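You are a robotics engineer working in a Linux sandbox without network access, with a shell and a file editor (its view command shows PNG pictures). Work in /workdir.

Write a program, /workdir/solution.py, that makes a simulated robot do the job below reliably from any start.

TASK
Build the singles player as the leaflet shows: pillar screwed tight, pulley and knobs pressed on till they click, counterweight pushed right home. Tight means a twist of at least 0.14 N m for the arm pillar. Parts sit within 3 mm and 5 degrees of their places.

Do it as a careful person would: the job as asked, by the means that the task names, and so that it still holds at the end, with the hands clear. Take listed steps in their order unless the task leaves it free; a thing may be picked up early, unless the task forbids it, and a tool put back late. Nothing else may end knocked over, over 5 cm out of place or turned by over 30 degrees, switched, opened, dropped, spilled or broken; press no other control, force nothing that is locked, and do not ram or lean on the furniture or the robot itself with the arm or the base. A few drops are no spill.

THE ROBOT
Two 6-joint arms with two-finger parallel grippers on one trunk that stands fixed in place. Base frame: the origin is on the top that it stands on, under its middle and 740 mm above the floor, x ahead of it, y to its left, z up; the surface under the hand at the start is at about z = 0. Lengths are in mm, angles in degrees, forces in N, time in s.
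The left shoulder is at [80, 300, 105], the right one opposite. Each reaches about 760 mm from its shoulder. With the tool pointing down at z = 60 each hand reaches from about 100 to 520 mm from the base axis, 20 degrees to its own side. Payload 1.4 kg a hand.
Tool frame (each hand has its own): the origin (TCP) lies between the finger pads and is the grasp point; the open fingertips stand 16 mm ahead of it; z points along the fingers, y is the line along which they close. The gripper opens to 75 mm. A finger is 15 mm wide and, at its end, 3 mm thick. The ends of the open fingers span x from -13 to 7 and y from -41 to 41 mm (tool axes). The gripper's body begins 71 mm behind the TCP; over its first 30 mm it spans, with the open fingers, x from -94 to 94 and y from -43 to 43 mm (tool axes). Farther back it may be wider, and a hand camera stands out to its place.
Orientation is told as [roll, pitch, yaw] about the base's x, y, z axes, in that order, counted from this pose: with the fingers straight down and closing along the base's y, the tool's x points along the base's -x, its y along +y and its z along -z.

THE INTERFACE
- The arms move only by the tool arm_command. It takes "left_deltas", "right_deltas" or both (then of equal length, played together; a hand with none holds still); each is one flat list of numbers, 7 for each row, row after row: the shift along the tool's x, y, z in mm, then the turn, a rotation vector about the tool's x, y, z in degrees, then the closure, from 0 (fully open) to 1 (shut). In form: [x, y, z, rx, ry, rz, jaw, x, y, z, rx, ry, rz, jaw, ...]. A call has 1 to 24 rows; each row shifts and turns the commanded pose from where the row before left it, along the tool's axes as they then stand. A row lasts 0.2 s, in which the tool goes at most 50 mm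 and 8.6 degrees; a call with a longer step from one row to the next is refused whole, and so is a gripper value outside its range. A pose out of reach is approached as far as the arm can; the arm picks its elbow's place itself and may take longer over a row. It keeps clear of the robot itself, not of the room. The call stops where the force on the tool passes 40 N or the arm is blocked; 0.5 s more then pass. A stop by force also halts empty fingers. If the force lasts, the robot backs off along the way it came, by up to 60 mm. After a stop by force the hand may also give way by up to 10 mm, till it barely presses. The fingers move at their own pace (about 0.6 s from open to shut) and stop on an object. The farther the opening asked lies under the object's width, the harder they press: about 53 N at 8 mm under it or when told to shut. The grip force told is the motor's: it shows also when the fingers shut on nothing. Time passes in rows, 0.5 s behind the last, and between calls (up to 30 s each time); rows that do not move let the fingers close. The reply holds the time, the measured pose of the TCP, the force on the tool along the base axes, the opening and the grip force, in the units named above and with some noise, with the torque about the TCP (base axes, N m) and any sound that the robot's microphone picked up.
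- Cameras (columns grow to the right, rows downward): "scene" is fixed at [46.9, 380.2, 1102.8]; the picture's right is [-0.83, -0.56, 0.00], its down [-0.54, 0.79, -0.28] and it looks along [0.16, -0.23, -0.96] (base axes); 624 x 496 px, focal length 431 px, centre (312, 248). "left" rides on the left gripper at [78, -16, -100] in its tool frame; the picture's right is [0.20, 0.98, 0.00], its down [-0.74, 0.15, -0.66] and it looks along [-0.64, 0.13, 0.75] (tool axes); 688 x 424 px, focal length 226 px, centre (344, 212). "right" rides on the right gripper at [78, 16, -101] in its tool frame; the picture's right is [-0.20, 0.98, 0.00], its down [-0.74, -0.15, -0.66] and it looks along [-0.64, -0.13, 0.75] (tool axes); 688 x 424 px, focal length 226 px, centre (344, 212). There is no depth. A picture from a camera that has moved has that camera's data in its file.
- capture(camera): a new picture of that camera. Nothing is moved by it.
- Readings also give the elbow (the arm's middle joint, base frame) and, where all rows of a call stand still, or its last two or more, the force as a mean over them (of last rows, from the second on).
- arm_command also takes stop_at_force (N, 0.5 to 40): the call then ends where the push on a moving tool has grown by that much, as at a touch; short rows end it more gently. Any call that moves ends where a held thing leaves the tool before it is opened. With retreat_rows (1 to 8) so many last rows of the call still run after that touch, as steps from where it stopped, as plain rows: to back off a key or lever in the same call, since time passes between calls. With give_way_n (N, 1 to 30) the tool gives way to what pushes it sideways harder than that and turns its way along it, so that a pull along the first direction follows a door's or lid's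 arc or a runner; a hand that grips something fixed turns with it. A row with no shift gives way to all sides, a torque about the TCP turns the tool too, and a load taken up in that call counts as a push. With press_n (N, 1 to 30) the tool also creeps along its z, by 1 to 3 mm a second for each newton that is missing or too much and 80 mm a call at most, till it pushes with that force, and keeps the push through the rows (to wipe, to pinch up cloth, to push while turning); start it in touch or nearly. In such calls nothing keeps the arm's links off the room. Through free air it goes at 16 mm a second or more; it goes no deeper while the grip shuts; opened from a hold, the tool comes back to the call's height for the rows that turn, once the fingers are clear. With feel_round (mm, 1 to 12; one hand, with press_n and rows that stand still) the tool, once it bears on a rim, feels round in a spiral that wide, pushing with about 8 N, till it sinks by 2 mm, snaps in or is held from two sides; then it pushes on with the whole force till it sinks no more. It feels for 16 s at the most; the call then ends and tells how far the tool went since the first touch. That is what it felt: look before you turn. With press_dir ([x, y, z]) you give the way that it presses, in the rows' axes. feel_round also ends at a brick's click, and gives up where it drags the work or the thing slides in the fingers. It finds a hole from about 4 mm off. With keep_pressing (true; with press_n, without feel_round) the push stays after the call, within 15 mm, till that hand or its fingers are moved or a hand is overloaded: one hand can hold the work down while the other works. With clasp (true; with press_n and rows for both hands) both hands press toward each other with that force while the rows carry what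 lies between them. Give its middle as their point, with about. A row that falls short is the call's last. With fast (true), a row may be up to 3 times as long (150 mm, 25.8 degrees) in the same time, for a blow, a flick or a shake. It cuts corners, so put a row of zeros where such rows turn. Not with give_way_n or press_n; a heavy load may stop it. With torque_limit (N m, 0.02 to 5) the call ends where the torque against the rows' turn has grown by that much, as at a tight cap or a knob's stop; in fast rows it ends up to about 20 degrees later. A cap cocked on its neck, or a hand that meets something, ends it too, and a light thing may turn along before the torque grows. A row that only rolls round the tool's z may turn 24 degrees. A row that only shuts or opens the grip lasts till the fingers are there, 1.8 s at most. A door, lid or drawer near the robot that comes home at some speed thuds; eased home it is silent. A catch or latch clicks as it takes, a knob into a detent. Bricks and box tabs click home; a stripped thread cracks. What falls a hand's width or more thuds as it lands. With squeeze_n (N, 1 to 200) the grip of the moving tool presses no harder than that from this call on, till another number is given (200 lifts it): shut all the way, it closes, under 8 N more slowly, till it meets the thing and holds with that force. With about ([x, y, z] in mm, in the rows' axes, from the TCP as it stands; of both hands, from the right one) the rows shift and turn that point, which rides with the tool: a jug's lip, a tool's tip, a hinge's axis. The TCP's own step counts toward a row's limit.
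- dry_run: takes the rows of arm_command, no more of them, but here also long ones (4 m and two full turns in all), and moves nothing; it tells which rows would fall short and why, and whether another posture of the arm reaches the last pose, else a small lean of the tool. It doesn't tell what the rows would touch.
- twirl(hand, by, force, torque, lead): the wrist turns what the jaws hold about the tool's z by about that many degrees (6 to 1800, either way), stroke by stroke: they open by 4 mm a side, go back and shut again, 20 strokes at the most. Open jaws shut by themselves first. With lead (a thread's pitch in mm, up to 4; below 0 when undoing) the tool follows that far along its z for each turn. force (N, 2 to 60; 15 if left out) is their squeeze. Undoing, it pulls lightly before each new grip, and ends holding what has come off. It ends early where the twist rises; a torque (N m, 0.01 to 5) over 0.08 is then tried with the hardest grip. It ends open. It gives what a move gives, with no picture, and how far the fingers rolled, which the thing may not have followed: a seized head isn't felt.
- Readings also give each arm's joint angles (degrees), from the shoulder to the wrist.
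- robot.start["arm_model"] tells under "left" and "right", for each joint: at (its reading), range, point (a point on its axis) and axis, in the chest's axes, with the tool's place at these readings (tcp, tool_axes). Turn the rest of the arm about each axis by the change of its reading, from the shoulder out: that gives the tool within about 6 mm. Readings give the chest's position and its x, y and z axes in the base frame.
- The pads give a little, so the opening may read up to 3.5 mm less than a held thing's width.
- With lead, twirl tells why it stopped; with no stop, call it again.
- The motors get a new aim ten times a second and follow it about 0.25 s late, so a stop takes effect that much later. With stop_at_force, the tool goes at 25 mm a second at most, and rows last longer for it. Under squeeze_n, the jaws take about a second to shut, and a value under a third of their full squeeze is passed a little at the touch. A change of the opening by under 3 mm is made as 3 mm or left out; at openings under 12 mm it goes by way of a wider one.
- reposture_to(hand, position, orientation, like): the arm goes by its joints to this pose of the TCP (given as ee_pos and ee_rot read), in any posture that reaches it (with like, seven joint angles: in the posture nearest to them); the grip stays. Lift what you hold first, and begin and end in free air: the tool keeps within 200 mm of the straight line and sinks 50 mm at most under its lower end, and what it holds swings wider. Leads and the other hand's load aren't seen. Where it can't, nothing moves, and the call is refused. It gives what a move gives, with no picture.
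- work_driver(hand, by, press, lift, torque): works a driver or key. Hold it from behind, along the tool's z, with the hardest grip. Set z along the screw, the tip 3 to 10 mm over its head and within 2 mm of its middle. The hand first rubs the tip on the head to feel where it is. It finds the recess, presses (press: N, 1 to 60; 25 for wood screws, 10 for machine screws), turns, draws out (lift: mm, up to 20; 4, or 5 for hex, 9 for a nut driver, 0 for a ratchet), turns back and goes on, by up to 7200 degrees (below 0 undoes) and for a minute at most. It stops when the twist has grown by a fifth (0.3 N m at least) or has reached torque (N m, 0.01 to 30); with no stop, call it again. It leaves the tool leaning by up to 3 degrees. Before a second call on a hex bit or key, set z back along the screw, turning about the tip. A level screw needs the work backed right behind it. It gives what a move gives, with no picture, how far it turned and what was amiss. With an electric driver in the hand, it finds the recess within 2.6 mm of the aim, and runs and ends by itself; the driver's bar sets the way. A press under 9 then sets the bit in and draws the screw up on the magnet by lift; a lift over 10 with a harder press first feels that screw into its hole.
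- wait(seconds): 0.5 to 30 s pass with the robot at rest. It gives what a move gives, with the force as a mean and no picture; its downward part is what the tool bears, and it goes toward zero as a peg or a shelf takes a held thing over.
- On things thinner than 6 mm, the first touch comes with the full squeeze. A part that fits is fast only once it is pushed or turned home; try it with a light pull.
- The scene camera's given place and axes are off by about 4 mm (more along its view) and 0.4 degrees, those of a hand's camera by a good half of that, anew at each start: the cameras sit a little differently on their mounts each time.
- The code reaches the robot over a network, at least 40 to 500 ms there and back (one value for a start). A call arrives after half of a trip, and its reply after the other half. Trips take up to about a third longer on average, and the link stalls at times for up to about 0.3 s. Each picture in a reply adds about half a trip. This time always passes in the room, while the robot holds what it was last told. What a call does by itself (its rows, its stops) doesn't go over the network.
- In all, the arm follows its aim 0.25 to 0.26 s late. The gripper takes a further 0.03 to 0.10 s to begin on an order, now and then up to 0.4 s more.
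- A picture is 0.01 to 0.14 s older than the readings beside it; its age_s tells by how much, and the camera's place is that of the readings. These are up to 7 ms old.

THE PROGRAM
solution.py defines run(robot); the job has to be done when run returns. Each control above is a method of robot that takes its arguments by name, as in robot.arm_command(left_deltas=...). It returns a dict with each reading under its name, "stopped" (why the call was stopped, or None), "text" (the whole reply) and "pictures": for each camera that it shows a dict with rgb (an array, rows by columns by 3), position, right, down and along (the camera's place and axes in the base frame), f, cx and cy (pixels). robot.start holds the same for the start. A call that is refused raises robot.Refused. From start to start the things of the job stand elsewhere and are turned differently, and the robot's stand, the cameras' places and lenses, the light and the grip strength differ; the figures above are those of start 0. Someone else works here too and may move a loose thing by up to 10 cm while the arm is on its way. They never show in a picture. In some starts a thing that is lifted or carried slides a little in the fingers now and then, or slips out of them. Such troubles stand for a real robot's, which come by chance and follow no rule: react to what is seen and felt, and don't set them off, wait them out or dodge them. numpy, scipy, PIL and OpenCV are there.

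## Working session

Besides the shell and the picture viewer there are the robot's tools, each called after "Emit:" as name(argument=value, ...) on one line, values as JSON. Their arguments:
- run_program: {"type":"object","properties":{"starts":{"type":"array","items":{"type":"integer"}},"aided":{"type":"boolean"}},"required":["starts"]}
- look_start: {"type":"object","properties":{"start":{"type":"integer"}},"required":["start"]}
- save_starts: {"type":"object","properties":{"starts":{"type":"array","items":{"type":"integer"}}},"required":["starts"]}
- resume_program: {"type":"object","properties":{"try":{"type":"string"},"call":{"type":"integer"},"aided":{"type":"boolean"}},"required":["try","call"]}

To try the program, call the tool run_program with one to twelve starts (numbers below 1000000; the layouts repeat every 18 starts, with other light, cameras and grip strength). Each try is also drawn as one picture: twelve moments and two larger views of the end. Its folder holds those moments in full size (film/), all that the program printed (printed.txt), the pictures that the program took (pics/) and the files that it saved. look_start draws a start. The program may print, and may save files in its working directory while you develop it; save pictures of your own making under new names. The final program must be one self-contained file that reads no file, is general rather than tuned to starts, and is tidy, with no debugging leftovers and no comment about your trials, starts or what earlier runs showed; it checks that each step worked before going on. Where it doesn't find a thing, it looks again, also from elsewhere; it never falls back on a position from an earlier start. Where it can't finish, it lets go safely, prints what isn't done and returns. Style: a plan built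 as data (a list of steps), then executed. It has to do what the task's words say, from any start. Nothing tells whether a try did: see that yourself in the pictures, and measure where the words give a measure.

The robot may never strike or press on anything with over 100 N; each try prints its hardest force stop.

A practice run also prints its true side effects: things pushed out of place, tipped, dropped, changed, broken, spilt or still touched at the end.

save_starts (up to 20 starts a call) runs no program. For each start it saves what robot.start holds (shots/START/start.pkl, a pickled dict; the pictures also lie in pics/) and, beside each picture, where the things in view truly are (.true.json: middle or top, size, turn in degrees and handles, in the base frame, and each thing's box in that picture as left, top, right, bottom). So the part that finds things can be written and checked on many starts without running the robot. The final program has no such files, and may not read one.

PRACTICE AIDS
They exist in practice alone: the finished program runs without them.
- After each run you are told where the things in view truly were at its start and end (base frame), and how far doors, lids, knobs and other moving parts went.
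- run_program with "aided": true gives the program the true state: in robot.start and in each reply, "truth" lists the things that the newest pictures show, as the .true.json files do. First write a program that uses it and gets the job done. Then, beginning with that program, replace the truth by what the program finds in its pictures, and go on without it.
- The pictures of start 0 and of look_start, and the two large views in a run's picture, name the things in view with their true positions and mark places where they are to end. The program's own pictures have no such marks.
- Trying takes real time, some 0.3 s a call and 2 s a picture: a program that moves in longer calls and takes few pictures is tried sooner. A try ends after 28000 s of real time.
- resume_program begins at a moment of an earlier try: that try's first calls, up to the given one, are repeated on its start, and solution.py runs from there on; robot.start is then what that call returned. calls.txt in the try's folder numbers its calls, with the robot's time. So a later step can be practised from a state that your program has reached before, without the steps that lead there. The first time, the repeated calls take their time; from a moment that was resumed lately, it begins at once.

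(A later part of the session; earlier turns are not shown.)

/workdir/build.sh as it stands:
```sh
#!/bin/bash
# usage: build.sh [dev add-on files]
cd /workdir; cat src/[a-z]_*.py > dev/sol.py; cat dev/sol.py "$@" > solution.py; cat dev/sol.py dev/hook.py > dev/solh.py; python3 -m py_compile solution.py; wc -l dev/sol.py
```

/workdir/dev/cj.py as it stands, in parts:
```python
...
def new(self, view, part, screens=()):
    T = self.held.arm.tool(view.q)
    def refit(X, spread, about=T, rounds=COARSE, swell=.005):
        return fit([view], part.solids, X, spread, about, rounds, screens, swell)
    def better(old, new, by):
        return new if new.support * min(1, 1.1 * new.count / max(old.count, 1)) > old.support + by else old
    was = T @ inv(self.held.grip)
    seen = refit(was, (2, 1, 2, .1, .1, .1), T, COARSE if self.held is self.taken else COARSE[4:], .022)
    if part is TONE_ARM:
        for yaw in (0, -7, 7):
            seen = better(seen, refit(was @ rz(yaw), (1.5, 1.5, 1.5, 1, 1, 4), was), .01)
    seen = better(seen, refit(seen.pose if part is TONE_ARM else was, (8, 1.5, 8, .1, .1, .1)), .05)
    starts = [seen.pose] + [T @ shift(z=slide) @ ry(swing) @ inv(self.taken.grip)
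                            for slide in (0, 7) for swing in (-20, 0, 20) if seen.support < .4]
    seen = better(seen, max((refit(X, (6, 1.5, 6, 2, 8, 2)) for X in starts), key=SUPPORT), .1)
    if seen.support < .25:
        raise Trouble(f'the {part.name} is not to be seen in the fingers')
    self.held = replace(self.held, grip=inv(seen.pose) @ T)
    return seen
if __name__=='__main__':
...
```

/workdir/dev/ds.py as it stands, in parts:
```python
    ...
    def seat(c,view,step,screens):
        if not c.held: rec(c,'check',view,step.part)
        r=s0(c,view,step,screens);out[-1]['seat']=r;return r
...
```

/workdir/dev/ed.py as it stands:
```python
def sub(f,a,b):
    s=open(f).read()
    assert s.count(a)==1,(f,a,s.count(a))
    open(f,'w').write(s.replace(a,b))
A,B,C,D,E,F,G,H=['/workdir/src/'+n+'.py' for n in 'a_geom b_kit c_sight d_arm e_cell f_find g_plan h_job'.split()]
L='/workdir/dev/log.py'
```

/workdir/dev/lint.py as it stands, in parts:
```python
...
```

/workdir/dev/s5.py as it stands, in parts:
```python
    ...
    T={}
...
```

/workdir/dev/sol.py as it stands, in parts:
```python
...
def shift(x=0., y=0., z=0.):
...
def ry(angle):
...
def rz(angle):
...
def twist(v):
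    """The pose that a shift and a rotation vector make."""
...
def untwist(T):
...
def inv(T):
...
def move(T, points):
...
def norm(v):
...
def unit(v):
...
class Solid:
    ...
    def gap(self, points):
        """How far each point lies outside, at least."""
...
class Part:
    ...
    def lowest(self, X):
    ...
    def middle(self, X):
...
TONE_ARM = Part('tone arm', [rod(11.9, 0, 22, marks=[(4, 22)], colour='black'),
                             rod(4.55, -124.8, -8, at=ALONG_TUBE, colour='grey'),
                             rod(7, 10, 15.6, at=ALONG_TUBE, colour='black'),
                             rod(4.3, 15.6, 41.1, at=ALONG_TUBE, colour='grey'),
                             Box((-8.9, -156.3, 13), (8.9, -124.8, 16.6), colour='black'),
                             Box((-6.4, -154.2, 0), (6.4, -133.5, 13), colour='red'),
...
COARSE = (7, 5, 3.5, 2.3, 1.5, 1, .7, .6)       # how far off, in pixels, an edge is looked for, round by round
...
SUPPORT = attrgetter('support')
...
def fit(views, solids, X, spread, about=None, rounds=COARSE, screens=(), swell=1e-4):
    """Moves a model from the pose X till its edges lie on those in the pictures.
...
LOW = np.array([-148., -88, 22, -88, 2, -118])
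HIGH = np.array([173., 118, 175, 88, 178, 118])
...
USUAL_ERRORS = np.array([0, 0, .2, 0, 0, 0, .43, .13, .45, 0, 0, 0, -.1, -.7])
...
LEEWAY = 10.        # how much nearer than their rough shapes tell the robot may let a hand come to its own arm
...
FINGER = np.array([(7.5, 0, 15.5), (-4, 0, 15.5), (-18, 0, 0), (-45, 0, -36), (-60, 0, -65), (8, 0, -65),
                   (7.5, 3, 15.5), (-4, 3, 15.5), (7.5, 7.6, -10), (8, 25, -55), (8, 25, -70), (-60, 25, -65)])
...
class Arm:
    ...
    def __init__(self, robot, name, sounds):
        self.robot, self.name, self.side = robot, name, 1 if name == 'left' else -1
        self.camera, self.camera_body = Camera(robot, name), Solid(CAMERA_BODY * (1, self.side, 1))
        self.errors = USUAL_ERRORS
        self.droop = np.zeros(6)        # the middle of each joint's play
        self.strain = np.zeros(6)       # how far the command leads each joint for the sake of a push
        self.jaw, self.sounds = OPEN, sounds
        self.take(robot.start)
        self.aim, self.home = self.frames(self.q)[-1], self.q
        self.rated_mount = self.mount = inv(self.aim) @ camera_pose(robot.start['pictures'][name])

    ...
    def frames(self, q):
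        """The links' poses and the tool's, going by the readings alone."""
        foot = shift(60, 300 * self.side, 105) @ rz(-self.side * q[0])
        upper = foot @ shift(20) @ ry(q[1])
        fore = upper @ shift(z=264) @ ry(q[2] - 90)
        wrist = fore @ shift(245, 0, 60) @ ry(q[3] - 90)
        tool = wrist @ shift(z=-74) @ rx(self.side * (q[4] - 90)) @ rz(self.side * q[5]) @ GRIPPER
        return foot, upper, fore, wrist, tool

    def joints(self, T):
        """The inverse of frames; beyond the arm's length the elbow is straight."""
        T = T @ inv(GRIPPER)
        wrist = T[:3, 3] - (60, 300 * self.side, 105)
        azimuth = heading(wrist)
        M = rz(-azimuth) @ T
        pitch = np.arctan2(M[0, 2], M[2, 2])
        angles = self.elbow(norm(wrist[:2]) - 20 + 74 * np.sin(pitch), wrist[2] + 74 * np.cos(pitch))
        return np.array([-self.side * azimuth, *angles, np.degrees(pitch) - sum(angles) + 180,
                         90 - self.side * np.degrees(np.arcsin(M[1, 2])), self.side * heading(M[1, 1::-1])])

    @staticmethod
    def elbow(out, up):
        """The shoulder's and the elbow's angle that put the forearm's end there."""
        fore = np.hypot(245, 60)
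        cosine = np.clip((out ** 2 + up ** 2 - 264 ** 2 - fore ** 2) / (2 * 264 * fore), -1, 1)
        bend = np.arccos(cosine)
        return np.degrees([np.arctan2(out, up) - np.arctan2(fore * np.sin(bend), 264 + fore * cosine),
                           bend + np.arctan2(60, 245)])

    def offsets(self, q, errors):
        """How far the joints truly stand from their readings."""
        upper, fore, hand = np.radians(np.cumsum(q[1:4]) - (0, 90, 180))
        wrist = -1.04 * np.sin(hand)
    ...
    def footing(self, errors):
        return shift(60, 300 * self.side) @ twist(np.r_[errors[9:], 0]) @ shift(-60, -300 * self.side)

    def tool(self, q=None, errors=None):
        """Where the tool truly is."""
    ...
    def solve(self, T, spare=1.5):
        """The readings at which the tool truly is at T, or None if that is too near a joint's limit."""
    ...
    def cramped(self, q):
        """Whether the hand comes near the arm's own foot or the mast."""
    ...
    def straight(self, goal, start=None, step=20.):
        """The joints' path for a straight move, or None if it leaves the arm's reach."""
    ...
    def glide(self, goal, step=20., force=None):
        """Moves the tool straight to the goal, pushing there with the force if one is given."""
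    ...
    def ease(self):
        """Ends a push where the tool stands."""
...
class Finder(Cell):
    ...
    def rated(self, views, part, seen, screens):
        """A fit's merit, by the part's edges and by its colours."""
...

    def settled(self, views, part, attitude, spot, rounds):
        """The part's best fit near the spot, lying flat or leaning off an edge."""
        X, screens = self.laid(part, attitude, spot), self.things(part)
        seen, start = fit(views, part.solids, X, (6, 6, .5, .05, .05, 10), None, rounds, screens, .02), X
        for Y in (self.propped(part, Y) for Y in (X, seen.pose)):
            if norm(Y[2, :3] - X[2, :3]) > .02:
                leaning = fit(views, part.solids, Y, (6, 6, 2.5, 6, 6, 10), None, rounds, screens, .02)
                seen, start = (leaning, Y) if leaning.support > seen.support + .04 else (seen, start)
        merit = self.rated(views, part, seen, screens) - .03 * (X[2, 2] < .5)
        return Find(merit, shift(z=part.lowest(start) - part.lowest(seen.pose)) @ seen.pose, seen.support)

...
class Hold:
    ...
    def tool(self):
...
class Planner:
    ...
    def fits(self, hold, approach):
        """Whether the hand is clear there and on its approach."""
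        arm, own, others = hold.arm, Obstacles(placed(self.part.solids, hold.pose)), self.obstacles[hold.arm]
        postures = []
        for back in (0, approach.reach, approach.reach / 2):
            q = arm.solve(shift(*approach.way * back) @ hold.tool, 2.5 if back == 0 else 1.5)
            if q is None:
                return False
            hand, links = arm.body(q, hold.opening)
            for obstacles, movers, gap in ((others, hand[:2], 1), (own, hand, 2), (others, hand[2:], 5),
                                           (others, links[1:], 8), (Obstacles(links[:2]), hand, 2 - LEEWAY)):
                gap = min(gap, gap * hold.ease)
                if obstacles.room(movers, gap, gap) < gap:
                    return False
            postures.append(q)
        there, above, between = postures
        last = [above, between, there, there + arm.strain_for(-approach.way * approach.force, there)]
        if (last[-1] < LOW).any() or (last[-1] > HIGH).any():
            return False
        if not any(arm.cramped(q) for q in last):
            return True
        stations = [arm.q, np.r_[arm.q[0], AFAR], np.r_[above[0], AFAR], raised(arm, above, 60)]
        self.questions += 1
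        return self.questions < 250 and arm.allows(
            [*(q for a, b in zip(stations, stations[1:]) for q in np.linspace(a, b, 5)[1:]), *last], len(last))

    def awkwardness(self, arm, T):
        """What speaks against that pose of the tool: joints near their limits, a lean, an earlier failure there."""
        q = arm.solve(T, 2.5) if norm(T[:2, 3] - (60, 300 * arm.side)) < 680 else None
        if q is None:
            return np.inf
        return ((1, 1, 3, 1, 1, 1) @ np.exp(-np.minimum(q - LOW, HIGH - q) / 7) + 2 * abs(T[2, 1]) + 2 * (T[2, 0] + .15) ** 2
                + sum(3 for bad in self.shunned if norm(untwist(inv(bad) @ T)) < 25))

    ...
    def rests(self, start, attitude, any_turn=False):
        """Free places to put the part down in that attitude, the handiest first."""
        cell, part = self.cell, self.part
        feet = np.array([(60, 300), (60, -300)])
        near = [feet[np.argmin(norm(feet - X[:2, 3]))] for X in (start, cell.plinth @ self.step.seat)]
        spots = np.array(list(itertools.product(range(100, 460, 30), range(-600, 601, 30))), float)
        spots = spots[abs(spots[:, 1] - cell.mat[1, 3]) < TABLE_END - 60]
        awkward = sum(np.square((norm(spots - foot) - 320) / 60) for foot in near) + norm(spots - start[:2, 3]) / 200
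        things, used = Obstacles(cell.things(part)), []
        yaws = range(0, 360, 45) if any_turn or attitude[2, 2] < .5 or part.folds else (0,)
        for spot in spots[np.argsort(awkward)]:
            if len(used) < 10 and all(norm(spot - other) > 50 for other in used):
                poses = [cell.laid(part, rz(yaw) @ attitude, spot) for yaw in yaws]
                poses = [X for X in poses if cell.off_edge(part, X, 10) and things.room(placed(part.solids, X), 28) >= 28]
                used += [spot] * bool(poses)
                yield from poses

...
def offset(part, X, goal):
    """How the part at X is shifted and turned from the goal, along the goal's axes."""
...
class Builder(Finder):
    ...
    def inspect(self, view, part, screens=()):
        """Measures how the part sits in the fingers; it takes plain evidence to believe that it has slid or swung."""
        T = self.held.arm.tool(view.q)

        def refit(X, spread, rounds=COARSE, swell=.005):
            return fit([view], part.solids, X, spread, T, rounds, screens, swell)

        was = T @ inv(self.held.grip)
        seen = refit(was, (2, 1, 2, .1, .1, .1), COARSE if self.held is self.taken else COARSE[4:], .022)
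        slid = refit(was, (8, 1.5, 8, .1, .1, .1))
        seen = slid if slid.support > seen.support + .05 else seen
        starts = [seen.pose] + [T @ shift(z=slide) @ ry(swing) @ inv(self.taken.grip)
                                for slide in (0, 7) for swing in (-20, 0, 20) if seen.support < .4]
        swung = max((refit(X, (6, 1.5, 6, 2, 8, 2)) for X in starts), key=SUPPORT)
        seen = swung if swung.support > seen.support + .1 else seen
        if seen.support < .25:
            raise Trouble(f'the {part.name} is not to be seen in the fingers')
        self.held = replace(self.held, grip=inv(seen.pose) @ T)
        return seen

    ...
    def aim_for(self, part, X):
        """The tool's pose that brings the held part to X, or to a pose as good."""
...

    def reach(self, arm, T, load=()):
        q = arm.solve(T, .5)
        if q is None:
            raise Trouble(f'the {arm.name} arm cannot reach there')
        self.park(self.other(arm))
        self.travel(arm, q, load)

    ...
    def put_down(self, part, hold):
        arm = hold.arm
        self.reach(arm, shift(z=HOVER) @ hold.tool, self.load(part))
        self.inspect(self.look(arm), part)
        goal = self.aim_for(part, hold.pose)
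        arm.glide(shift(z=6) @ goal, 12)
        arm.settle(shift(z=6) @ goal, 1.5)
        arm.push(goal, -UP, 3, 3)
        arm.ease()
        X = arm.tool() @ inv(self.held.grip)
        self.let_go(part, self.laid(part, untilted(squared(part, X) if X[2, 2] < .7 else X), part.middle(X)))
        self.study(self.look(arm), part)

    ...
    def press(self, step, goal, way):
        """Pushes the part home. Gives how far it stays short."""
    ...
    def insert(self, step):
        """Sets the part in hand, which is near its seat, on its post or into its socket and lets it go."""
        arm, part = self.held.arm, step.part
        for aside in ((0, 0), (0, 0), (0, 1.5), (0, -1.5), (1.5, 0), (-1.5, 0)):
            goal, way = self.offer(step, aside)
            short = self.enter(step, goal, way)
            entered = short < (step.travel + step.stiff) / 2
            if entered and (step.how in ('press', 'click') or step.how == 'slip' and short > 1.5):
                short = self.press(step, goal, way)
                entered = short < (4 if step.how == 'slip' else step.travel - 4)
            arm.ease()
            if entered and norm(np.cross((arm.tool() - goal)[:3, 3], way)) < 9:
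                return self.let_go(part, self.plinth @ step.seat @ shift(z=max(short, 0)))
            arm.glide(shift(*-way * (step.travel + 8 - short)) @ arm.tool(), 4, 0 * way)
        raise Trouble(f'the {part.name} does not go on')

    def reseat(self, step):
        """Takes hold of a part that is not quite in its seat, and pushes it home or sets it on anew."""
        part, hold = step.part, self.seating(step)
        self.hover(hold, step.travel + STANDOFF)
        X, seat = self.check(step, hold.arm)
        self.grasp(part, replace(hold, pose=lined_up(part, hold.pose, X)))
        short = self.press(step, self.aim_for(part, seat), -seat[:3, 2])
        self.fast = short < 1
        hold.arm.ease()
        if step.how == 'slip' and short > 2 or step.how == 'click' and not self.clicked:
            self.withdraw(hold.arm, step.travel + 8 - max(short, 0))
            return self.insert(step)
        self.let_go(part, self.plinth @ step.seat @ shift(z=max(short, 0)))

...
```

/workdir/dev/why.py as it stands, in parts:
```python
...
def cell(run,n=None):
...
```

```bash
cd /workdir; sed -n 79,125p runs/023_start67/log.txt | cut -c1-190; grep -n "tone\|check arm\|reseat" runs/023_start67/log.txt | cut -c1-170 | head -20
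```

```text
[243 t484] plan spoked platter left final cost [0. 0.] q [-41.  34.  82.  57.  84. -36.] [  6.   0. 113.  58.  87.   1.]
[245 t492] study platter merit [0.86 0.81] change [ 0.5  1.   0.   0.  -0.1  0.6] at [369. 568.  13.] 0  TRUE [368.0, 565.0, 13.0] yaw 89.0 tilt 0
[249 t500] grasp left lean 8 width -0.4 miss [-0.6 -1.1  0.3 -0.3  0.1 -0.2]
[251 t501]   held sup 0.78 845 slid [-0.6  0.3 -0.4  0.  -0.2  0. ] 
[255 t510] DROPPED spoked platter 12 of 21 [346. 304. 139.]
[255 t510] TROUBLE spoked platter dropped on purpose
[265 t533] find spoked platter 4 0.88 [383. 396.  39.] 18  TRUE [382.0, 394.0, 39.0] yaw 84.0 tilt 18
[273 t533] plan spoked platter left final cost [0.1 0.1] q [-22.  18.  99.  60.  93.  67.] [  5. -15. 127.  44.  86.   1.]
[276 t549] study platter merit [0.84 0.81] change [ 1.   0.9  0.7 -0.3  0.3  0.1] at [382. 397.  40.] 18  TRUE [382.0, 394.0, 39.0] yaw 84.0 tilt 18
[280 t556] grasp left lean 4 width -0.4 miss [ 0.4 -0.4  0.9  0.1  0.3 -0.1]
[282 t558]   held sup 0.71 898 slid [ 0.3  0.5 -0.3 -0.1 -0.2  0.1] 
[286 t568] DROPPED spoked platter 15 of 18 [319. 265. 108.]
[286 t568] TROUBLE spoked platter dropped on purpose
[289 t572]   seat sup [0.61] [ 0.2  0.2  0.3 -0.1  0.   0.1]
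[289 t572] check platter merit [0.75 0.69] [-2.1  4.5  4.  -4.1 -7.4  1.7] fast False  TRUE rel[-6.4  3.6  8. ] yaw -9.0 tilt 8 plinth [358.0, 252.0] -11.0
[295 t576]   seat sup [0.74] [ 0.7 -0.5  0.2 -0.1 -0.1 -0.1]
[295 t576] check platter merit [0.7  0.61] [-2.5  4.5  4.2 -3.4 -7.5  1.9] fast False  TRUE rel[-6.4  3.6  8. ] yaw -9.0 tilt 8 plinth [358.0, 252.0] -11.0
[298 t583] grasp left lean 15 width -0.4 miss [ 0.4 -1.4  0.9  0.2  0.3 -0.3]
    [301] push 12 short 5.6 miss [ 2.5  4.5 -4.  -0.2 -1.1 -0.2] f [-2.5, -0.3, 15.4]
[304 t590]   held sup 0.72 827 slid [ 0.6  0.  -4.6  0.5  0.2 -0.2]  TRUE rel[-6.4  3.6 18. ] yaw -10.0 tilt 1
[304 t590]   seat sup [0.76] [ 1.   0.   0.8 -0.3 -0.1  0. ]
    [305] creep 14.5 True short 13.4 lateral [ 2.6 -1.5 -0.4] rot [0.1 0.9 0. ]
[306 t592]   held sup 0.75 827 slid [ 0.7  0.4 -4.7  0.9  0.3 -0.3]  TRUE rel[-3.5 -1.  14. ] yaw -10.0 tilt 2
[306 t592]   seat sup [0.75] [ 0.9 -0.5  0.9  0.  -0.2 -0.1]
    [310] creep 7.5 False short 10.9 lateral [ 0.4 -0.4 -0.1] rot [0.4 1.2 0.3]
   [312] arm_command press_n=8 feel_round=9 : the left tool went since the first touch: [-0.7, 0.5, -0.1]
    [315] push 4 short 3.7 miss [-0.4 -0.7 -3.   0.2 -0.3 -0.1] f [1.2, 1.3, 8.9]
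[315 t622] enter 3.7 of 10
    [318] push 12 short 4.3 miss [-0.3  0.  -2.5 -0.1 -0.3 -0.2] f [1.0, 0.1, 13.6]
[321 t630]   held sup 0.75 834 slid [ 0.7  0.5 -4.8  1.   0.5 -0.4]  TRUE rel[-0.3 -1.4 15. ] yaw -10.0 tilt 1
[321 t630]   seat sup [0.74] [ 1.1  0.   0.8 -0.2 -0.2  0.1]
    [325] creep 14.5 False short 16.4 lateral [-0.9  0.5  0.1] rot [-0.2  0.  -0.5]
[326 t635]   held sup 0.76 837 slid [ 0.7  0.5 -4.8  1.1  0.6 -0.5]  TRUE rel[ 0.5 -0.2 16. ] yaw -10.0 tilt 0
[326 t635]   seat sup [0.75] [ 0.8  0.6  0.6 -0.1  0.   0.1]
    [331] creep 7.5 True short 6.2 lateral [-0.7  0.1  0.1] rot [ 0.1  2.3 -0.2]
    [333] push 4 short 4.0 miss [-1.1 -1.1 -3.4  0.1 -0.2  0. ] f [2.5, 0.9, 7.6]
[333 t644] enter 4.0 of 10
    [336] push 12 short 4.6 miss [-0.4 -1.2 -2.8  0.  -0.1  0. ] f [-0.1, 1.4, 12.8]
[339 t652]   held sup 0.76 838 slid [ 0.7  0.5 -4.8  1.1  0.7 -0.5]  TRUE rel[ 0.5 -0.2 15. ] yaw -10.0 tilt 1
[339 t652]   seat sup [0.76] [ 1.  -0.8  1.  -0.1 -0.2  0. ]
    [343] creep 14.5 True short 12.9 lateral [ 0.3 -0.6 -0.1] rot [0.6 1.  0. ]
[344 t658]   held sup 0.76 827 slid [ 0.7  0.5 -4.8  1.2  0.7 -0.5]  TRUE rel[-0.5 -0.4 13. ] yaw -10.0 tilt 1
[344 t658]   seat sup [0.73] [ 0.8  0.2  0.5 -0.2 -0.2  0.2]
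    [349] creep 7.5 True short 8.1 lateral [-1.2  0.1  0.2] rot [ 0.7  2.  -0.2]
    [351] push 4 short 3.8 miss [-1.  -2.  -3.5  0.2  0.  -0.2] f [0.3, 2.4, 6.7]
[351 t668] enter 3.8 of 10
    [354] push 12 short 4.3 miss [-0.7 -2.1 -2.5  0.1  0.   0.1] f [-1.1, 1.2, 14.0]
2:[80 t240] find tone arm 31 0.85 [416.  61.  19.] 0  TRUE [359.0, 56.0, 19.0] yaw -90.0 tilt 0
280:[775 t1497] plan tone arm left final cost [0.  0.1] q [33. 30. 88. 45. 90. 14.] [  1.  27.  77.  66. 100.  60.]
285:[787 t1517] DROPPED tone arm 8 of 15 [461. 210. 131.]
286:[787 t1517] TROUBLE tone arm dropped on purpose
287:[800 t1547] find tone arm 5 0.86 [432. 106.  19.] 0  TRUE [376.0, 92.0, 19.0] yaw -81.0 tilt 0
288:[818 t1547] plan tone arm left to [160.   0.   0.] cost [0.6 0.7] q [ 40.  23. 104.  35. 130.  73.] [ 75. -15. 152.  -4.  95.  13.]
295:[839 t1596] plan tone arm left final cost [0.  0.1] q [ 71.  10. 117.  40.  77. -36.] [  1.  27.  77.  66. 100.  60.]
301:[850 t1620] TROUBLE tone arm the left arm cannot reach there
305:[872 t1646] plan tone arm left final cost [0.  0.1] q [ 72.  10. 117.  40.  77. -38.] [  0.  26.  77.  66. 100.  59.]
318:[900 t1691] check arm merit [0.85 0.83] [-0.1  0.4  0.5  1.1  0.5 -7.3] fast False  TRUE rel[-7.2 -0.1 -2. ] yaw -18.0 tilt 2 plinth [358.0, 252.0] -11.0
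320:[902 t1694] check arm merit [0.86 0.85] [-0.1  0.5  0.3  1.2  0.4 -7.3] fast False  TRUE rel[-7.2 -0.1 -2. ] yaw -18.0 tilt 2 plinth [358.0, 252.0] -11.0
324:[913 t1710] check arm merit [0.86 0.84] [-0.1  0.6  0.2  1.3  0.5 -8.2] fast True  TRUE rel[-8.4  0.7 -2. ] yaw -19.0 tilt 2 plinth [358.0, 252.0] -11.0
326:[915 t1713] check arm merit [0.85 0.83] [ 0.   0.5  0.3  1.3  0.4 -8.3] fast True  TRUE rel[-8.4  0.7 -2. ] yaw -19.0 tilt 2 plinth [358.0, 252.0] -11.0
330:[926 t1729] check arm merit [0.86 0.84] [ 0.   0.6  0.4  1.3  0.2 -7.4] fast True  TRUE rel[-7.4  0.9 -2. ] yaw -18.0 tilt 2 plinth [358.0, 252.0] -11.0
332:[928 t1732] check arm merit [0.86 0.84] [-0.1  0.7  0.3  1.2  0.3 -7.4] fast True  TRUE rel[-7.4  0.9 -2. ] yaw -18.0 tilt 2 plinth [358.0, 252.0] -11.0
336:[940 t1750] check arm merit [0.86 0.85] [ 0.1  0.5  0.4  1.3  0.5 -8.3] fast True  TRUE rel[-8.4  0.7 -2. ] yaw -19.0 tilt 2 plinth [358.0, 252.0] -11.0
338:[942 t1752] check arm merit [0.86 0.84] [ 0.1  0.5  0.3  1.3  0.6 -8.3] fast True  TRUE rel[-8.4  0.7 -2. ] yaw -19.0 tilt 2 plinth [358.0, 252.0] -11.0
342:[953 t1769] check arm merit [0.84 0.84] [ 0.2  0.3  0.5  1.1  0.4 -8.5] fast True  TRUE rel[-8.4  0.7 -2. ] yaw -19.0 tilt 2 plinth [358.0, 252.0] -11.0
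344:[955 t1772] check arm merit [0.84 0.84] [ 0.1  0.5  0.4  1.3  0.6 -8.5] fast True  TRUE rel[-8.4  0.7 -2. ] yaw -19.0 tilt 2 plinth [358.0, 252.0] -11.0
348:[967 t1789] check arm merit [0.85 0.83] [-0.1  0.5  0.4  1.1  0.6 -8.6] fast True  TRUE rel[-8.4  0.7 -2. ] yaw -19.0 tilt 2 plinth [358.0, 252.0] -11.0
```

```bash
cd /workdir; sed -n 295,318p runs/023_start67/log.txt | cut -c1-200; grep -h "TROUBLE" runs/02[23]_start*/log.txt | grep -v purpose | sed 's/^\[[^]]*\] //' | sort | uniq -c | sort -rn | head -40
```

```text
[839 t1596] plan tone arm left final cost [0.  0.1] q [ 71.  10. 117.  40.  77. -36.] [  1.  27.  77.  66. 100.  60.]
[841 t1602] study arm merit [0.87 0.82] change [ 1.8 -0.7  0.   0.   0.   0.1] at [160.  -4.  11.] 0  TRUE [154.0, 53.0, 11.0] yaw -179.0 tilt 0
[845 t1608] grasp left lean 15 width -1.6 miss [ 0.6  0.5 -0.1  0.1  0.2 -0.3]
[847 t1610]   held sup 0.52 297 slid [  6.5  -0.2  -3.5   0.4 -20.9   4.7] 
[850 t1620]   held sup 0.59 300 slid [  7.3  -0.4  -4.3   0.4 -20.9   4.7]  TRUE rel[-7.4 -4.2 35. ] yaw -19.0 tilt 0
[850 t1620]   seat sup [0.77] [-2.3  4.7  0.4  0.1  0.   0.3]
[850 t1620] TROUBLE tone arm the left arm cannot reach there
[854 t1631]   held sup 0.55 299 slid [  7.1  -0.3  -4.4   0.4 -20.9   4.7] 
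    [861] push 3 short 9.7 miss [-0.2  0.  -9.8 -0.1  0.2  0.1] f [-0.6, -1.6, 4.9]
[865 t1646] study arm merit [0.88 0.82] change [-0.6  2.2  0.   0.   0.  -2.2] at [160.  -7.  11.] 0  TRUE [156.0, 49.0, 11.0] yaw 178.0 tilt 0
[872 t1646] plan tone arm left final cost [0.  0.1] q [ 72.  10. 117.  40.  77. -38.] [  0.  26.  77.  66. 100.  59.]
[874 t1652] study arm merit [0.86 0.82] change [ 1.2  2.4  0.   0.   0.  -0.3] at [159.  -9.  11.] 0  TRUE [156.0, 49.0, 11.0] yaw 178.0 tilt 0
[877 t1657] grasp left lean 15 width -1.6 miss [ 0.5 -1.7  0.   0.2  0.   0.3]
[879 t1659]   held sup 0.42 261 slid [-1.   0.5 -0.5  0.   0.   0. ] 
[882 t1669]   held sup 0.57 262 slid [-1.1  0.3 -0.4  0.   0.   0. ]  TRUE rel[-8.4  0.7 36. ] yaw -17.0 tilt 0
[882 t1669]   seat sup [0.72] [-0.3  0.2  0.2  0.3  0.   0.1]
    [884] creep 28.5 True short 28.6 lateral [-0.5 -0.2  0.1] rot [-0.4 -0.3  0.1]
[885 t1672]   held sup 0.55 266 slid [-0.9 -0.4 -0.6  0.   0.1  0. ]  TRUE rel[-6.8  3.1 28. ] yaw -17.0 tilt 1
[885 t1672]   seat sup [0.72] [ 0.2 -2.2  1.   0.3  0.1 -0.3]
    [892] creep 21.5 True short 22.0 lateral [-1.   0.1  0.3] rot [-0.3  0.3 -0.2]
    [896] push 4 short -0.1 miss [ 0.3 -0.7  0.2  0.4 -0.2 -0.1] f [8.4, 0.2, 4.6]
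[896 t1687] enter -0.1 of 24
[900 t1691]   seat sup [0.77] [-0.1 -2.2  0.4  0.2  0.  -0.2]
[900 t1691] check arm merit [0.85 0.83] [-0.1  0.4  0.5  1.1  0.5 -7.3] fast False  TRUE rel[-7.2 -0.1 -2. ] yaw -18.0 tilt 2 plinth [358.0, 252.0] -11.0
     21 TROUBLE volume knob the left arm cannot reach there
     21 TROUBLE arm rest the left arm cannot reach there
     16 TROUBLE arm pillar no hand can get at the arm pillar
      8 TROUBLE arm rest no hand can get at the arm rest
      6 TROUBLE brass bearing no hand can get at the brass bearing
      5 TROUBLE arm rest the plinth is not where it was
      5 TROUBLE arm pillar the arm pillar is not in its place
      4 TROUBLE volume knob there is no way to bring the volume knob to its seat
      4 TROUBLE tone arm no hand can get at the tone arm
      4 TROUBLE singles adapter there is no way to bring the singles adapter to its seat
      4 TROUBLE brass bearing the left arm was stopped on its way
      4 TROUBLE arm rest there is no way to bring the arm rest to its seat
      3 TROUBLE volume knob the plinth is not where it was
      3 TROUBLE tone arm there is no way to bring the tone arm to its seat
      3 TROUBLE spoked platter the spoked platter is not in its place
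      3 TROUBLE singles adapter the plinth is not where it was
      3 TROUBLE platter hub the left arm was stopped
      3 TROUBLE arm pillar the plinth is not where it was
      3 TROUBLE arm pillar the arm pillar is nowhere to be seen
      2 TROUBLE volume knob the volume knob does not go on
      2 TROUBLE tone arm the tone arm did not come up
      2 TROUBLE spoked platter the spoked platter is nowhere to be seen
      2 TROUBLE singles adapter the singles adapter does not go on
      2 TROUBLE singles adapter the right arm was stopped
      2 TROUBLE platter hub the platter hub is not where it was
      2 TROUBLE motor pulley the motor pulley is not where it was
      2 TROUBLE brass bearing the left arm was stopped
      2 TROUBLE brass bearing the brass bearing is not where it was
      2 TROUBLE arm rest the arm rest is not in its place
      1 TROUBLE volume knob the volume knob is not in its place
      1 TROUBLE tone arm the tone arm is not in its place
      1 TROUBLE tone arm the left arm cannot reach there
      1 TROUBLE spoked platter the spoked platter does not go on
      1 TROUBLE spoked platter the spoked platter did not come up
      1 TROUBLE spoked platter the left arm was stopped on its way
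      1 TROUBLE singles adapter the singles adapter is not where it was
      1 TROUBLE singles adapter the fingers have come down on something
      1 TROUBLE platter hub the platter hub is nowhere to be seen
      1 TROUBLE platter hub the platter hub is not in its place
      1 TROUBLE platter hub the left arm was stopped on its way
```

```bash
cd /workdir; grep -c "cannot reach there" runs/02[23]_start*/log.txt | grep -v ":0"; for f in $(grep -l "volume knob the left arm cannot reach" runs/02[23]_start*/log.txt); do echo $f; grep -m2 -B6 "volume knob the left arm cannot reach" $f | cut -c1-200; done
```

```text
runs/022_start49/log.txt:22
runs/023_start67/log.txt:24
runs/023_start67/log.txt
[1467 t2708]   seat sup [0.72] [ -1.    0.  -10.2   0.5   1.1   0.1]
    [1471] creep 13.5 False short 45.0 lateral [10.5 11.4  2.8] rot [-3.3  2.3 -0.9]
[1472 t2715]   held sup 0.81 166 slid [  6.3  -1.   -4.5  -3.2 -37.2  -0.6]  TRUE rel[-18.2   0.2  40. ] yaw 30.0 tilt 8
[1472 t2715]   seat sup [0.73] [ 2.   0.4 -4.1  0.2  0.   0.1]
    [1480] creep 6.5 False short 43.4 lateral [ 4.  -1.2  2.4] rot [ 1.6  0.3 -1.6]
   [1482] arm_command press_n=8 feel_round=9 : left hand out of reach, approached as far as the arm can: row 3 (row 3: joint 4 at its end (1 is at the shoulder); short by 0.0 mm and 0.0 degrees) | the
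[1484 t2746] TROUBLE volume knob the left arm cannot reach there
[1487 t2754]   held sup 0.78 166 slid [  5.6  -0.1  -4.   -3.3 -37.3  -0.6] 
[1487 t2754] TROUBLE volume knob the left arm cannot reach there
```

```bash
cd /workdir/dev; cat > /tmp/e1.py <<'EOF'
import sys; sys.path.insert(0,'/workdir/dev')
from ed import *
# 1. own-body margin
sub(G,'''        if not any(arm.cramped(q) for q in last):
            return True
        stations''','''        inward = shift(*unit(arm.foot - hold.tool[:2, 3]) * LEEWAY * hold.ease)
        last += [np.clip(arm.solve(inward @ arm.tool(q), -np.inf), LOW + 1, HIGH - 1) for q in (there, above)]
        if not any(arm.cramped(q) for q in last):
            return True
        stations''')
sub(G,'''        q = arm.solve(T, 2.5) if norm(T[:2, 3] - (60, 300 * arm.side)) < 680 else None''','''        q = arm.solve(T, 2.5) if norm(T[:2, 3] - arm.foot) < 680 else None''')
sub(G,'''                + sum(3 for bad in self.shunned if norm(untwist(inv(bad) @ T)) < 25))''',
'''                + sum(3 for bad in self.shunned if norm(untwist(inv(bad) @ shift(z=bad[2, 3] - T[2, 3]) @ T)) < 25))''')
sub(G,'''        feet = np.array([(60, 300), (60, -300)])
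''','''        feet = np.array([arm.foot for arm in cell.arms])
''')
sub(D,'''        self.errors = USUAL_ERRORS
        self.droop''','''        self.foot, self.errors = np.array([60., 300 * self.side]), USUAL_ERRORS
        self.droop''')
sub(D,"foot = shift(60, 300 * self.side, 105) @ rz","foot = shift(*self.foot, 105) @ rz")
sub(D,"wrist = T[:3, 3] - (60, 300 * self.side, 105)","wrist = T[:3, 3] - (*self.foot, 105)")
sub(D,"return shift(60, 300 * self.side) @ twist(np.r_[errors[9:], 0]) @ shift(-60, -300 * self.side)","return shift(*self.foot) @ twist(np.r_[errors[9:], 0]) @ shift(*-self.foot)")
# 2. inspect
s=open(H).read()
a=s.index('        def refit(X, spread, rounds=COARSE');b=s.index('        if seen.support < .25:')
s=s[:a]+'''        def refit(X, spread, about=T, rounds=COARSE, swell=.005):
            return fit([view], part.solids, X, spread, about, rounds, screens, swell)

        def better(old, new, by):
            return new if new.support * min(1, 1.1 * new.count / max(old.count, 1)) > old.support + by else old

        was = T @ inv(self.held.grip)
        seen = refit(was, (2, 1, 2, .1, .1, .1), T, COARSE if self.held is self.taken else COARSE[4:], .022)
        if part is TONE_ARM:        # the fingers hold its round pivot, so they don't set its turn
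            for yaw in (0, -7, 7):
                seen = better(seen, refit(was @ rz(yaw), (1.5, 1.5, 1.5, 1, 1, 4), was), .01)
            was = seen.pose
        seen = better(seen, refit(was, (8, 1.5, 8, .1, .1, .1)), .05)
        starts = [seen.pose] + [T @ shift(z=slide) @ ry(swing) @ inv(self.taken.grip)
                                for slide in (0, 7) for swing in (-20, 0, 20) if seen.support < .4]
        seen = better(seen, max((refit(X, (6, 1.5, 6, 2, 8, 2)) for X in starts), key=SUPPORT), .1)
'''+s[b:]
open(H,'w').write(s)
# 3. reseat
sub(H,'''        short = self.press(step, self.aim_for(part, seat), -seat[:3, 2])
        self.fast = short < 1
        hold.arm.ease()
        if step.how == 'slip' and short > 2 or step.how == 'click' and not self.clicked:
''','''        _, _, short, _, _, yaw = offset(part, X, seat)
        askew = part is TONE_ARM and abs(yaw) > 2.5       # its tube lies on the rest or beside it
        if not askew:
            short = self.press(step, self.aim_for(part, seat), -seat[:3, 2])
            hold.arm.ease()
        self.fast = short < 1 and not askew
        if askew or step.how == 'slip' and short > 2 + self.proud(part) or step.how == 'click' and not self.clicked:
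''')
# 4. proud
sub(H,'''    def reach(self, arm, T, load=()):''','''    def proud(self, part):
        """How far the fingertips reach below the held part: it is let go that far above its seat."""
        T = self.held.arm.tool()
        return np.clip(part.lowest(T @ inv(self.held.grip)) - move(T, FINGER)[:, 2].min() + 1, 0, 4)

    def reach(self, arm, T, load=()):''')
sub(H,'''            entered = short < (step.travel + step.stiff) / 2
            if entered and (step.how in ('press', 'click') or step.how == 'slip' and short > 1.5):
                short = self.press(step, goal, way)
                entered = short < (4 if step.how == 'slip' else step.travel - 4)
''','''            entered = short < (step.travel + step.stiff + self.proud(part)) / 2
            if entered and (step.how in ('press', 'click') or step.how == 'slip' and short > 1.5):
                short = self.press(step, goal, way)
                entered = short < (4 + self.proud(part) if step.how == 'slip' else step.travel - 4)
''')
sub(H,'''        goal = self.aim_for(part, hold.pose)
        arm.glide(shift(z=6) @ goal, 12)''','''        goal = self.aim_for(part, hold.pose)
        goal = goal if arm.straight(shift(z=6) @ goal) and arm.solve(goal) is not None else hold.tool
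        arm.glide(shift(z=6) @ goal, 12)''')
# 5. false finds
sub(F,'''        merit = self.rated(views, part, seen, screens) - .03 * (X[2, 2] < .5)
''','''        merit = (self.rated(views, part, seen, screens) - .03 * (X[2, 2] < .5)) * self.vacant(part.middle(X), screens)
''')
sub(F,'''    def settled(self, views, part''','''    @staticmethod
    def vacant(point, things):
        return min(solid.gap(point) for solid in things) > -3

    def settled(self, views, part''')
EOF
python3 /tmp/e1.py; cd ..; ./build.sh; python3 dev/lint.py dev/sol.py; grep -n "find arm pillar\|find arm rest" runs/023_start6[124]/log.txt | cut -c1-170; grep -h "leaflet" runs/023_start62/printed.txt | head -3
```

```text
2120 dev/sol.py
undefined set()
unused ['_', 'angle_between']
attributes never set ['LEVELS', 'PITCH']
long lines []
runs/023_start61/log.txt:10:[89 t255] find arm rest 32 0.76 [ 452. -384.   28.] 0  TRUE [450.0, -385.0, 32.0] yaw -90.0 tilt 0
runs/023_start61/log.txt:12:[89 t255] find arm pillar 32 0.61 [ 499. -279.   21.] 90  TRUE [496.0, -266.0, 21.0] yaw -162.0 tilt 90
runs/023_start61/log.txt:148:[477 t910] find arm pillar 3 0.69 [ 316. -379.   21.] 90  TRUE [522.0, -255.0, 13.0] yaw -180.0 tilt 90
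runs/023_start61/log.txt:150:[491 t960] find arm pillar 4 0.6 [ 520. -268.   13.] 90  TRUE [522.0, -255.0, 13.0] yaw -180.0 tilt 90
runs/023_start61/log.txt:152:[502 t1014] find arm pillar 3 0.62 [ 523. -268.   13.] 90  TRUE [522.0, -255.0, 13.0] yaw -180.0 tilt 90
runs/023_start61/log.txt:154:[514 t1062] find arm pillar 3 0.57 [ 523. -266.   13.] 90  TRUE [522.0, -255.0, 13.0] yaw -180.0 tilt 90
runs/023_start62/log.txt:10:[82 t213] find arm rest 31 0.87 [ 454. -584.   28.] 0  TRUE [450.0, -585.0, 32.0] yaw -90.0 tilt 0
runs/023_start62/log.txt:12:[82 t213] find arm pillar 31 0.76 [ 495. -527.   21.] 90  TRUE [483.0, -540.0, 21.0] yaw 70.0 tilt 90
runs/023_start62/log.txt:131:[432 t631] find arm pillar 4 0.66 [555. -40.  13.] 90  TRUE [387.0, -225.0, 59.0] yaw -173.0 tilt 90
runs/023_start62/log.txt:133:[442 t664] find arm pillar 2 0.53 [554. -96.  13.] 90  TRUE [387.0, -225.0, 59.0] yaw -173.0 tilt 90
runs/023_start62/log.txt:134:[479 t779] find arm pillar 14 0.58 [555. -60.  13.] 90  TRUE [387.0, -225.0, 59.0] yaw -173.0 tilt 90
runs/023_start62/log.txt:136:[488 t804] find arm pillar 2 0.64 [556. -45.  13.] 90  TRUE [387.0, -225.0, 59.0] yaw -173.0 tilt 90
runs/023_start62/log.txt:138:[498 t831] find arm pillar 2 0.65 [556. -40.  13.] 90  TRUE [387.0, -225.0, 59.0] yaw -173.0 tilt 90
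runs/023_start64/log.txt:10:[82 t235] find arm rest 32 0.86 [ 451. -186.   28.] 0  TRUE [450.0, -185.0, 32.0] yaw -90.0 tilt 0
runs/023_start64/log.txt:12:[82 t235] find arm pillar 32 0.78 [ 437. -121.   21.] 90  TRUE [426.0, -127.0, 21.0] yaw 60.0 tilt 90
runs/023_start64/log.txt:138:[408 t820] find arm pillar 4 0.77 [ 412. -126.   21.] 90  TRUE [404.0, -132.0, 21.0] yaw 122.0 tilt 90
runs/023_start64/log.txt:146:[441 t890] find arm pillar 4 0.56 [ 310. -171.   23.] 0  TRUE [1664.0, 1036.0, -727.0] yaw -137.0 tilt 90
runs/023_start64/log.txt:147:[481 t1004] find arm pillar 14 0.35 [559.  60.  13.] 90  TRUE [1664.0, 1036.0, -727.0] yaw -137.0 tilt 90
runs/023_start64/log.txt:151:[518 t1130] find arm rest 14 0.77 [ 448. -186.   28.] 0  TRUE [450.0, -185.0, 32.0] yaw -90.0 tilt 0
runs/023_start64/log.txt:153:[518 t1130] find arm pillar 14 0.44 [231. 103.  61.] 0  TRUE [1664.0, 1036.0, -727.0] yaw -137.0 tilt 90
runs/023_start64/log.txt:155:[530 t1188] find arm pillar 4 0.5 [556.  88.  13.] 90  TRUE [1664.0, 1036.0, -727.0] yaw -137.0 tilt 90
runs/023_start64/log.txt:156:[569 t1313] find arm pillar 14 0.5 [558.  89.  13.] 90  TRUE [1664.0, 1036.0, -727.0] yaw -137.0 tilt 90
runs/023_start64/log.txt:160:[605 t1435] find arm rest 14 0.81 [ 453. -186.   28.] 0  TRUE [450.0, -185.0, 32.0] yaw -90.0 tilt 0
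runs/023_start64/log.txt:162:[605 t1435] find arm pillar 14 0.42 [-61. -42.  13.] 90  TRUE [1664.0, 1036.0, -727.0] yaw -137.0 tilt 90
runs/023_start64/log.txt:164:[620 t1499] find arm pillar 4 0.49 [551. -38.  13.] 90  TRUE [1664.0, 1036.0, -727.0] yaw -137.0 tilt 90
runs/023_start64/log.txt:165:[658 t1623] find arm pillar 14 0.43 [550.  11.  15.] 0  TRUE [1664.0, 1036.0, -727.0] yaw -137.0 tilt 90
runs/023_start64/log.txt:169:[703 t1781] find arm rest 14 0.71 [ 450. -184.   28.] 0  TRUE [450.0, -185.0, 32.0] yaw -90.0 tilt 0
runs/023_start64/log.txt:171:[703 t1781] find arm pillar 14 0.35 [557. 268.  13.] 90  TRUE [1664.0, 1036.0, -727.0] yaw -137.0 tilt 90
runs/023_start64/log.txt:192:[785 t1910] find arm rest 4 0.71 [-16. 372.   8.] 90  TRUE rel[ -1.6  24.5 -10. ] yaw 19.0 tilt 109
runs/023_start64/log.txt:194:[833 t1954] find arm rest 3 0.54 [221. 281.  14.] 90  TRUE rel[ -1.6  24.5 -10. ] yaw 19.0 tilt 109
runs/023_start64/log.txt:195:[868 t2056] find arm rest 14 0.66 [210. 176.  52.] 90  TRUE rel[ -1.6  24.5 -10. ] yaw 19.0 tilt 109
runs/023_start64/log.txt:197:[915 t2109] find arm rest 4 0.69 [210. 180.  52.] 90  TRUE rel[ -1.6  24.5 -10. ] yaw 19.0 tilt 109
runs/023_start64/log.txt:199:[1177 t2249] find arm rest 4 0.62 [314. -18.  43.] 27  TRUE rel[ -1.6  24.5 -10. ] yaw 19.0 tilt 109
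runs/023_start64/log.txt:201:[1221 t2289] find arm rest 4 0.49 [209. 164.  54.] 90  TRUE rel[ -1.6  24.5 -10. ] yaw 19.0 tilt 109
runs/023_start64/log.txt:202:[1260 t2405] find arm rest 14 0.61 [210. 179.  52.] 90  TRUE rel[ -1.6  24.5 -10. ] yaw 19.0 tilt 109
runs/023_start64/log.txt:204:[1525 t2557] find arm rest 5 0.67 [103. 399.   6.] 90  TRUE rel[ -1.6  24.5 -10. ] yaw 19.0 tilt 109
```

```bash
cd /workdir; export OMP_NUM_THREADS=1 OPENBLAS_NUM_THREADS=1; (timeout 500 python3 dev/s9.py 0 1 2 3 4 5 6 7 8 > /tmp/s9a.txt 2>&1 &) ; timeout 500 python3 dev/s9.py 9 10 11 12 13 14 15 16 17 > /tmp/s9b.txt 2>&1; sleep 20; cat /tmp/s9a.txt /tmp/s9b.txt | cut -c1-330; head -30 dev/s6.py
```

```text
0 beari:L-23/7 hub:L-7/-7 pulle:L-7/-7 wheel:L-15/-15 platt:L-7/-7 adapt:L-7/-7 pilla:R-45/45+l-7x11 rest:R-15/-15 arm:L-15/-15 count:L-23/-23+l-20 knob:R-15/-15 knob:L-38/-38 7
1 beari:L-7/-7 hub:L-7/-7 pulle:L-7/-7 wheel:L-7/-7 platt:L-15/-15 adapt:L-7/-7 pilla:L-15/-15@171,11>R-45/37@160,0>L-7/-7+l0x11 rest:L-45/-45 arm:L-15/-15 count:L-8/-8+l-10 knob:L-15/-15 knob:R-15/-15 14
2 beari:R-7/-7 hub:R-7/-7 pulle:R-7/-7 wheel:R-7/-7 platt:R-15/-15 adapt:R0/0 pilla:R-8/-8@359,-461>R22/-52@250,-570>R-7/-7+r0x11 rest:R-7/-7 arm:R-7/-7 count:R-8/-8+r0 knob:R-7/-7 knob:R-7/-7 14
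3 beari:L25/37@220,570>L-7/-7 hub:L-7/-7 pulle:L0/-15@168,600>L38/-53 wheel:R-15/-15 platt:L-7/-7 adapt:L-7/-7 pilla:R-30/44@100,0>L-7/-7+l0x11 rest:R-23/-23 arm:L-15/-15 count:R0/0@199,0>R-15/-15+l0 knob:R-30/-30 knob:R-7/-7@190,0>L-7/-7 20
4 beari:L-7/-7 hub:L-7/-7 pulle:L-7/-7 wheel:L-18/0 platt:L-7/-7 adapt:L-7/-7 pilla:R-45/45+l-7x11 rest:R-15/-15 arm:L-15/-15 count:L-23/-23+l-20 knob:R-15/-15 knob:R-38/-38 7
5 beari:L-7/-7 hub:L-7/-7 pulle:L-7/-7 wheel:R-15/-15 platt:L-7/-7 adapt:R-7/-7 pilla:R-30/-30@291,-529>R38/-53+r0x11 rest:R-7/-7 arm:R-15/-15 count:R-15/-15+r-10 knob:R-7/-7 knob:R-7/-7 13
6 beari:L-7/-7 hub:L-7/-7 pulle:L-7/-7 wheel:L-7/-7 platt:L-7/-7 adapt:R-4/22 pilla:R-30/44@160,-60>L-15/-15+l-7x11 rest:R-23/-23 arm:R-38/-38 count:R-23/-19+l-20 knob:R-15/-15 knob:R-7/-7 10
7 beari:R-15/-15 hub:L-7/-7 pulle:L-7/-7 wheel:L-23/0 platt:L-15/-15 adapt:L0/-15 pilla:R-15/-15@351,-469>R38/-53+r0x11 rest:R-7/-7 arm:R-15/-15 count:R-15/-15+r-10 knob:R-7/-7 knob:R-15/-15 13
8 beari:R-7/-7 hub:R-7/-7 pulle:R-7/-7 wheel:R-7/-7 platt:R-30/-30 adapt:R-7/-7 pilla:R-29/44@340,-450>R-7/-7+r0x11 rest:R-15/-15 arm:R-7/-7 count:R7/7+r0 knob:R-7/-7 knob:R-7/-7 9
9 beari:L-7/-7 hub:L-7/-7 pulle:L-7/-7 wheel:L-7/-7 platt:L-7/-7 adapt:L-22/-7 pilla:R-38/52+r-7x11 rest:R-7/-7 arm:R7/7 count:R-23/-23+r-20 knob:R-7/-7 knob:R-23/-23 8
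10 beari:L-7/-7 hub:L-7/-7 pulle: wheel:L-16/0 platt:L-15/-15 adapt:L-7/-7 pilla:R-38/52+l0x11 rest:R-23/-23 arm:L-23/-23 count:L-23/-23+l0 knob:L-30/-30 knob:L-38/-38 8
11 beari:R-7/-7 hub:R-7/-7 pulle:R-7/-7 wheel:R-7/-7 platt:R-30/-30 adapt:R-7/-7 pilla:R-7/-7@295,-510>R-45/45+r0x11 rest:R-15/-15 arm:R-23/-23 count:R-8/-8+r0 knob:R-7/-7 knob:R-15/-15 13
12 beari:L-7/-7 hub:L-7/-7 pulle:L-7/-7 wheel:L-7/-7 platt:L-7/-7 adapt:L-7/-7 pilla:L-29/52@250,-30>L-15/-15+l-7x11 rest:R-15/-15 arm:L-15/-15 count:L-23/-23+l-20 knob:R-15/-15 knob:R-38/-38 11
13 beari:L-7/-7 hub:L-7/-7 pulle:L-7/-7 wheel:L-7/-7 platt:L-7/-7 adapt:L-7/-7 pilla:R-38/36@160,0>L-7/-7+l0x11 rest:R-15/-15@220,0>L-15/-15 arm:L-15/-15 count:L-15/-15+l-10 knob:L-15/-15 knob:L-23/-23 9
14 beari:L-17/7 hub: pulle:L-7/-7 wheel:L-7/-7 platt:L-15/-15 adapt:L-7/-7 pilla:L-38/52+l0x11 rest:L-45/-45 arm:L-7/-7 count:L-8/-8+l0 knob:L-15/-15 knob:L-23/-23 8
15 beari:L-7/-7 hub:L-7/-7 pulle:L-7/-7 wheel:L-15/-15 platt:L-15/-15 adapt:L-7/-7 pilla:R-7/-7@171,11>R-45/37@160,0>L-15/-15+l-7x11 rest:R-45/-45 arm:L-23/-23 count:L-15/-14+l-10 knob:R-23/-23 knob:R-7/-7 19
16 beari:L-7/-7 hub:L-8/0 pulle:L-7/-7 wheel:L-7/-7 platt:L-15/-15 adapt:L-7/-7 pilla:L-38/52+l0x11 rest:R-30/-30 arm:L-15/-15 count:L-15/-15+l-10 knob:L-15/-15 knob:L-23/-23 7
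17 beari:L-7/-7 hub:L-7/-7 pulle:L-7/-7 wheel:L-7/-7 platt:L-7/-7 adapt:L-7/-7 pilla:R-45/45+l0x11 rest:R-7/-7 arm:R-15/-15 count:R-23/-23+l-10 knob:R-7/-7 knob:R-30/-30 9
from s5 import *
import time
class Fake:
    def __init__(s,n): s.start=pickle.load(open(f'shots/{n}/start.pkl','rb'))
    class Refused(Exception): pass
    def capture(s,camera): return s.start
    def dry_run(s,**k): raise s.Refused
if __name__=='__main__':
  for s in range(18):
    t=time.time();c=Cell(Fake(s));v=c.overview();T=truth(s)
    c.mat = c.find_flat([v], MAT, ['table'], MAT_TOP, (25, 70, 4), (0,));c.mat = fit([v], MAT, c.mat, FLAT, rounds=FINE).pose;c.find_plinth([v]);c.find_leaflet([v])
    o=[]
    for n,X,a in (('blue work mat', c.mat,90), ('walnut plinth', c.plinth,0), ('singles player leaflet', c.leaflet@shift(96),90)):
        if n in T:o+=[np.r_[X[:2,3]-T[n]['centre'][:2],(heading(X[:,0])-a-T[n]['yaw']+180)%360-180].round(0)]
    print(s,*o,round(time.time()-t,1))
  t=time.time();print(np.array(c.calibration_postures(c.arms[0],7)),time.time()-t);print(np.array(c.calibration_postures(c.arms[1],7)))
```

```bash
cd /workdir; ./build.sh dev/hook.py dev/log.py; rm -rf /tmp/src_024; cp -r src /tmp/src_024
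```

```text
2120 dev/sol.py
```

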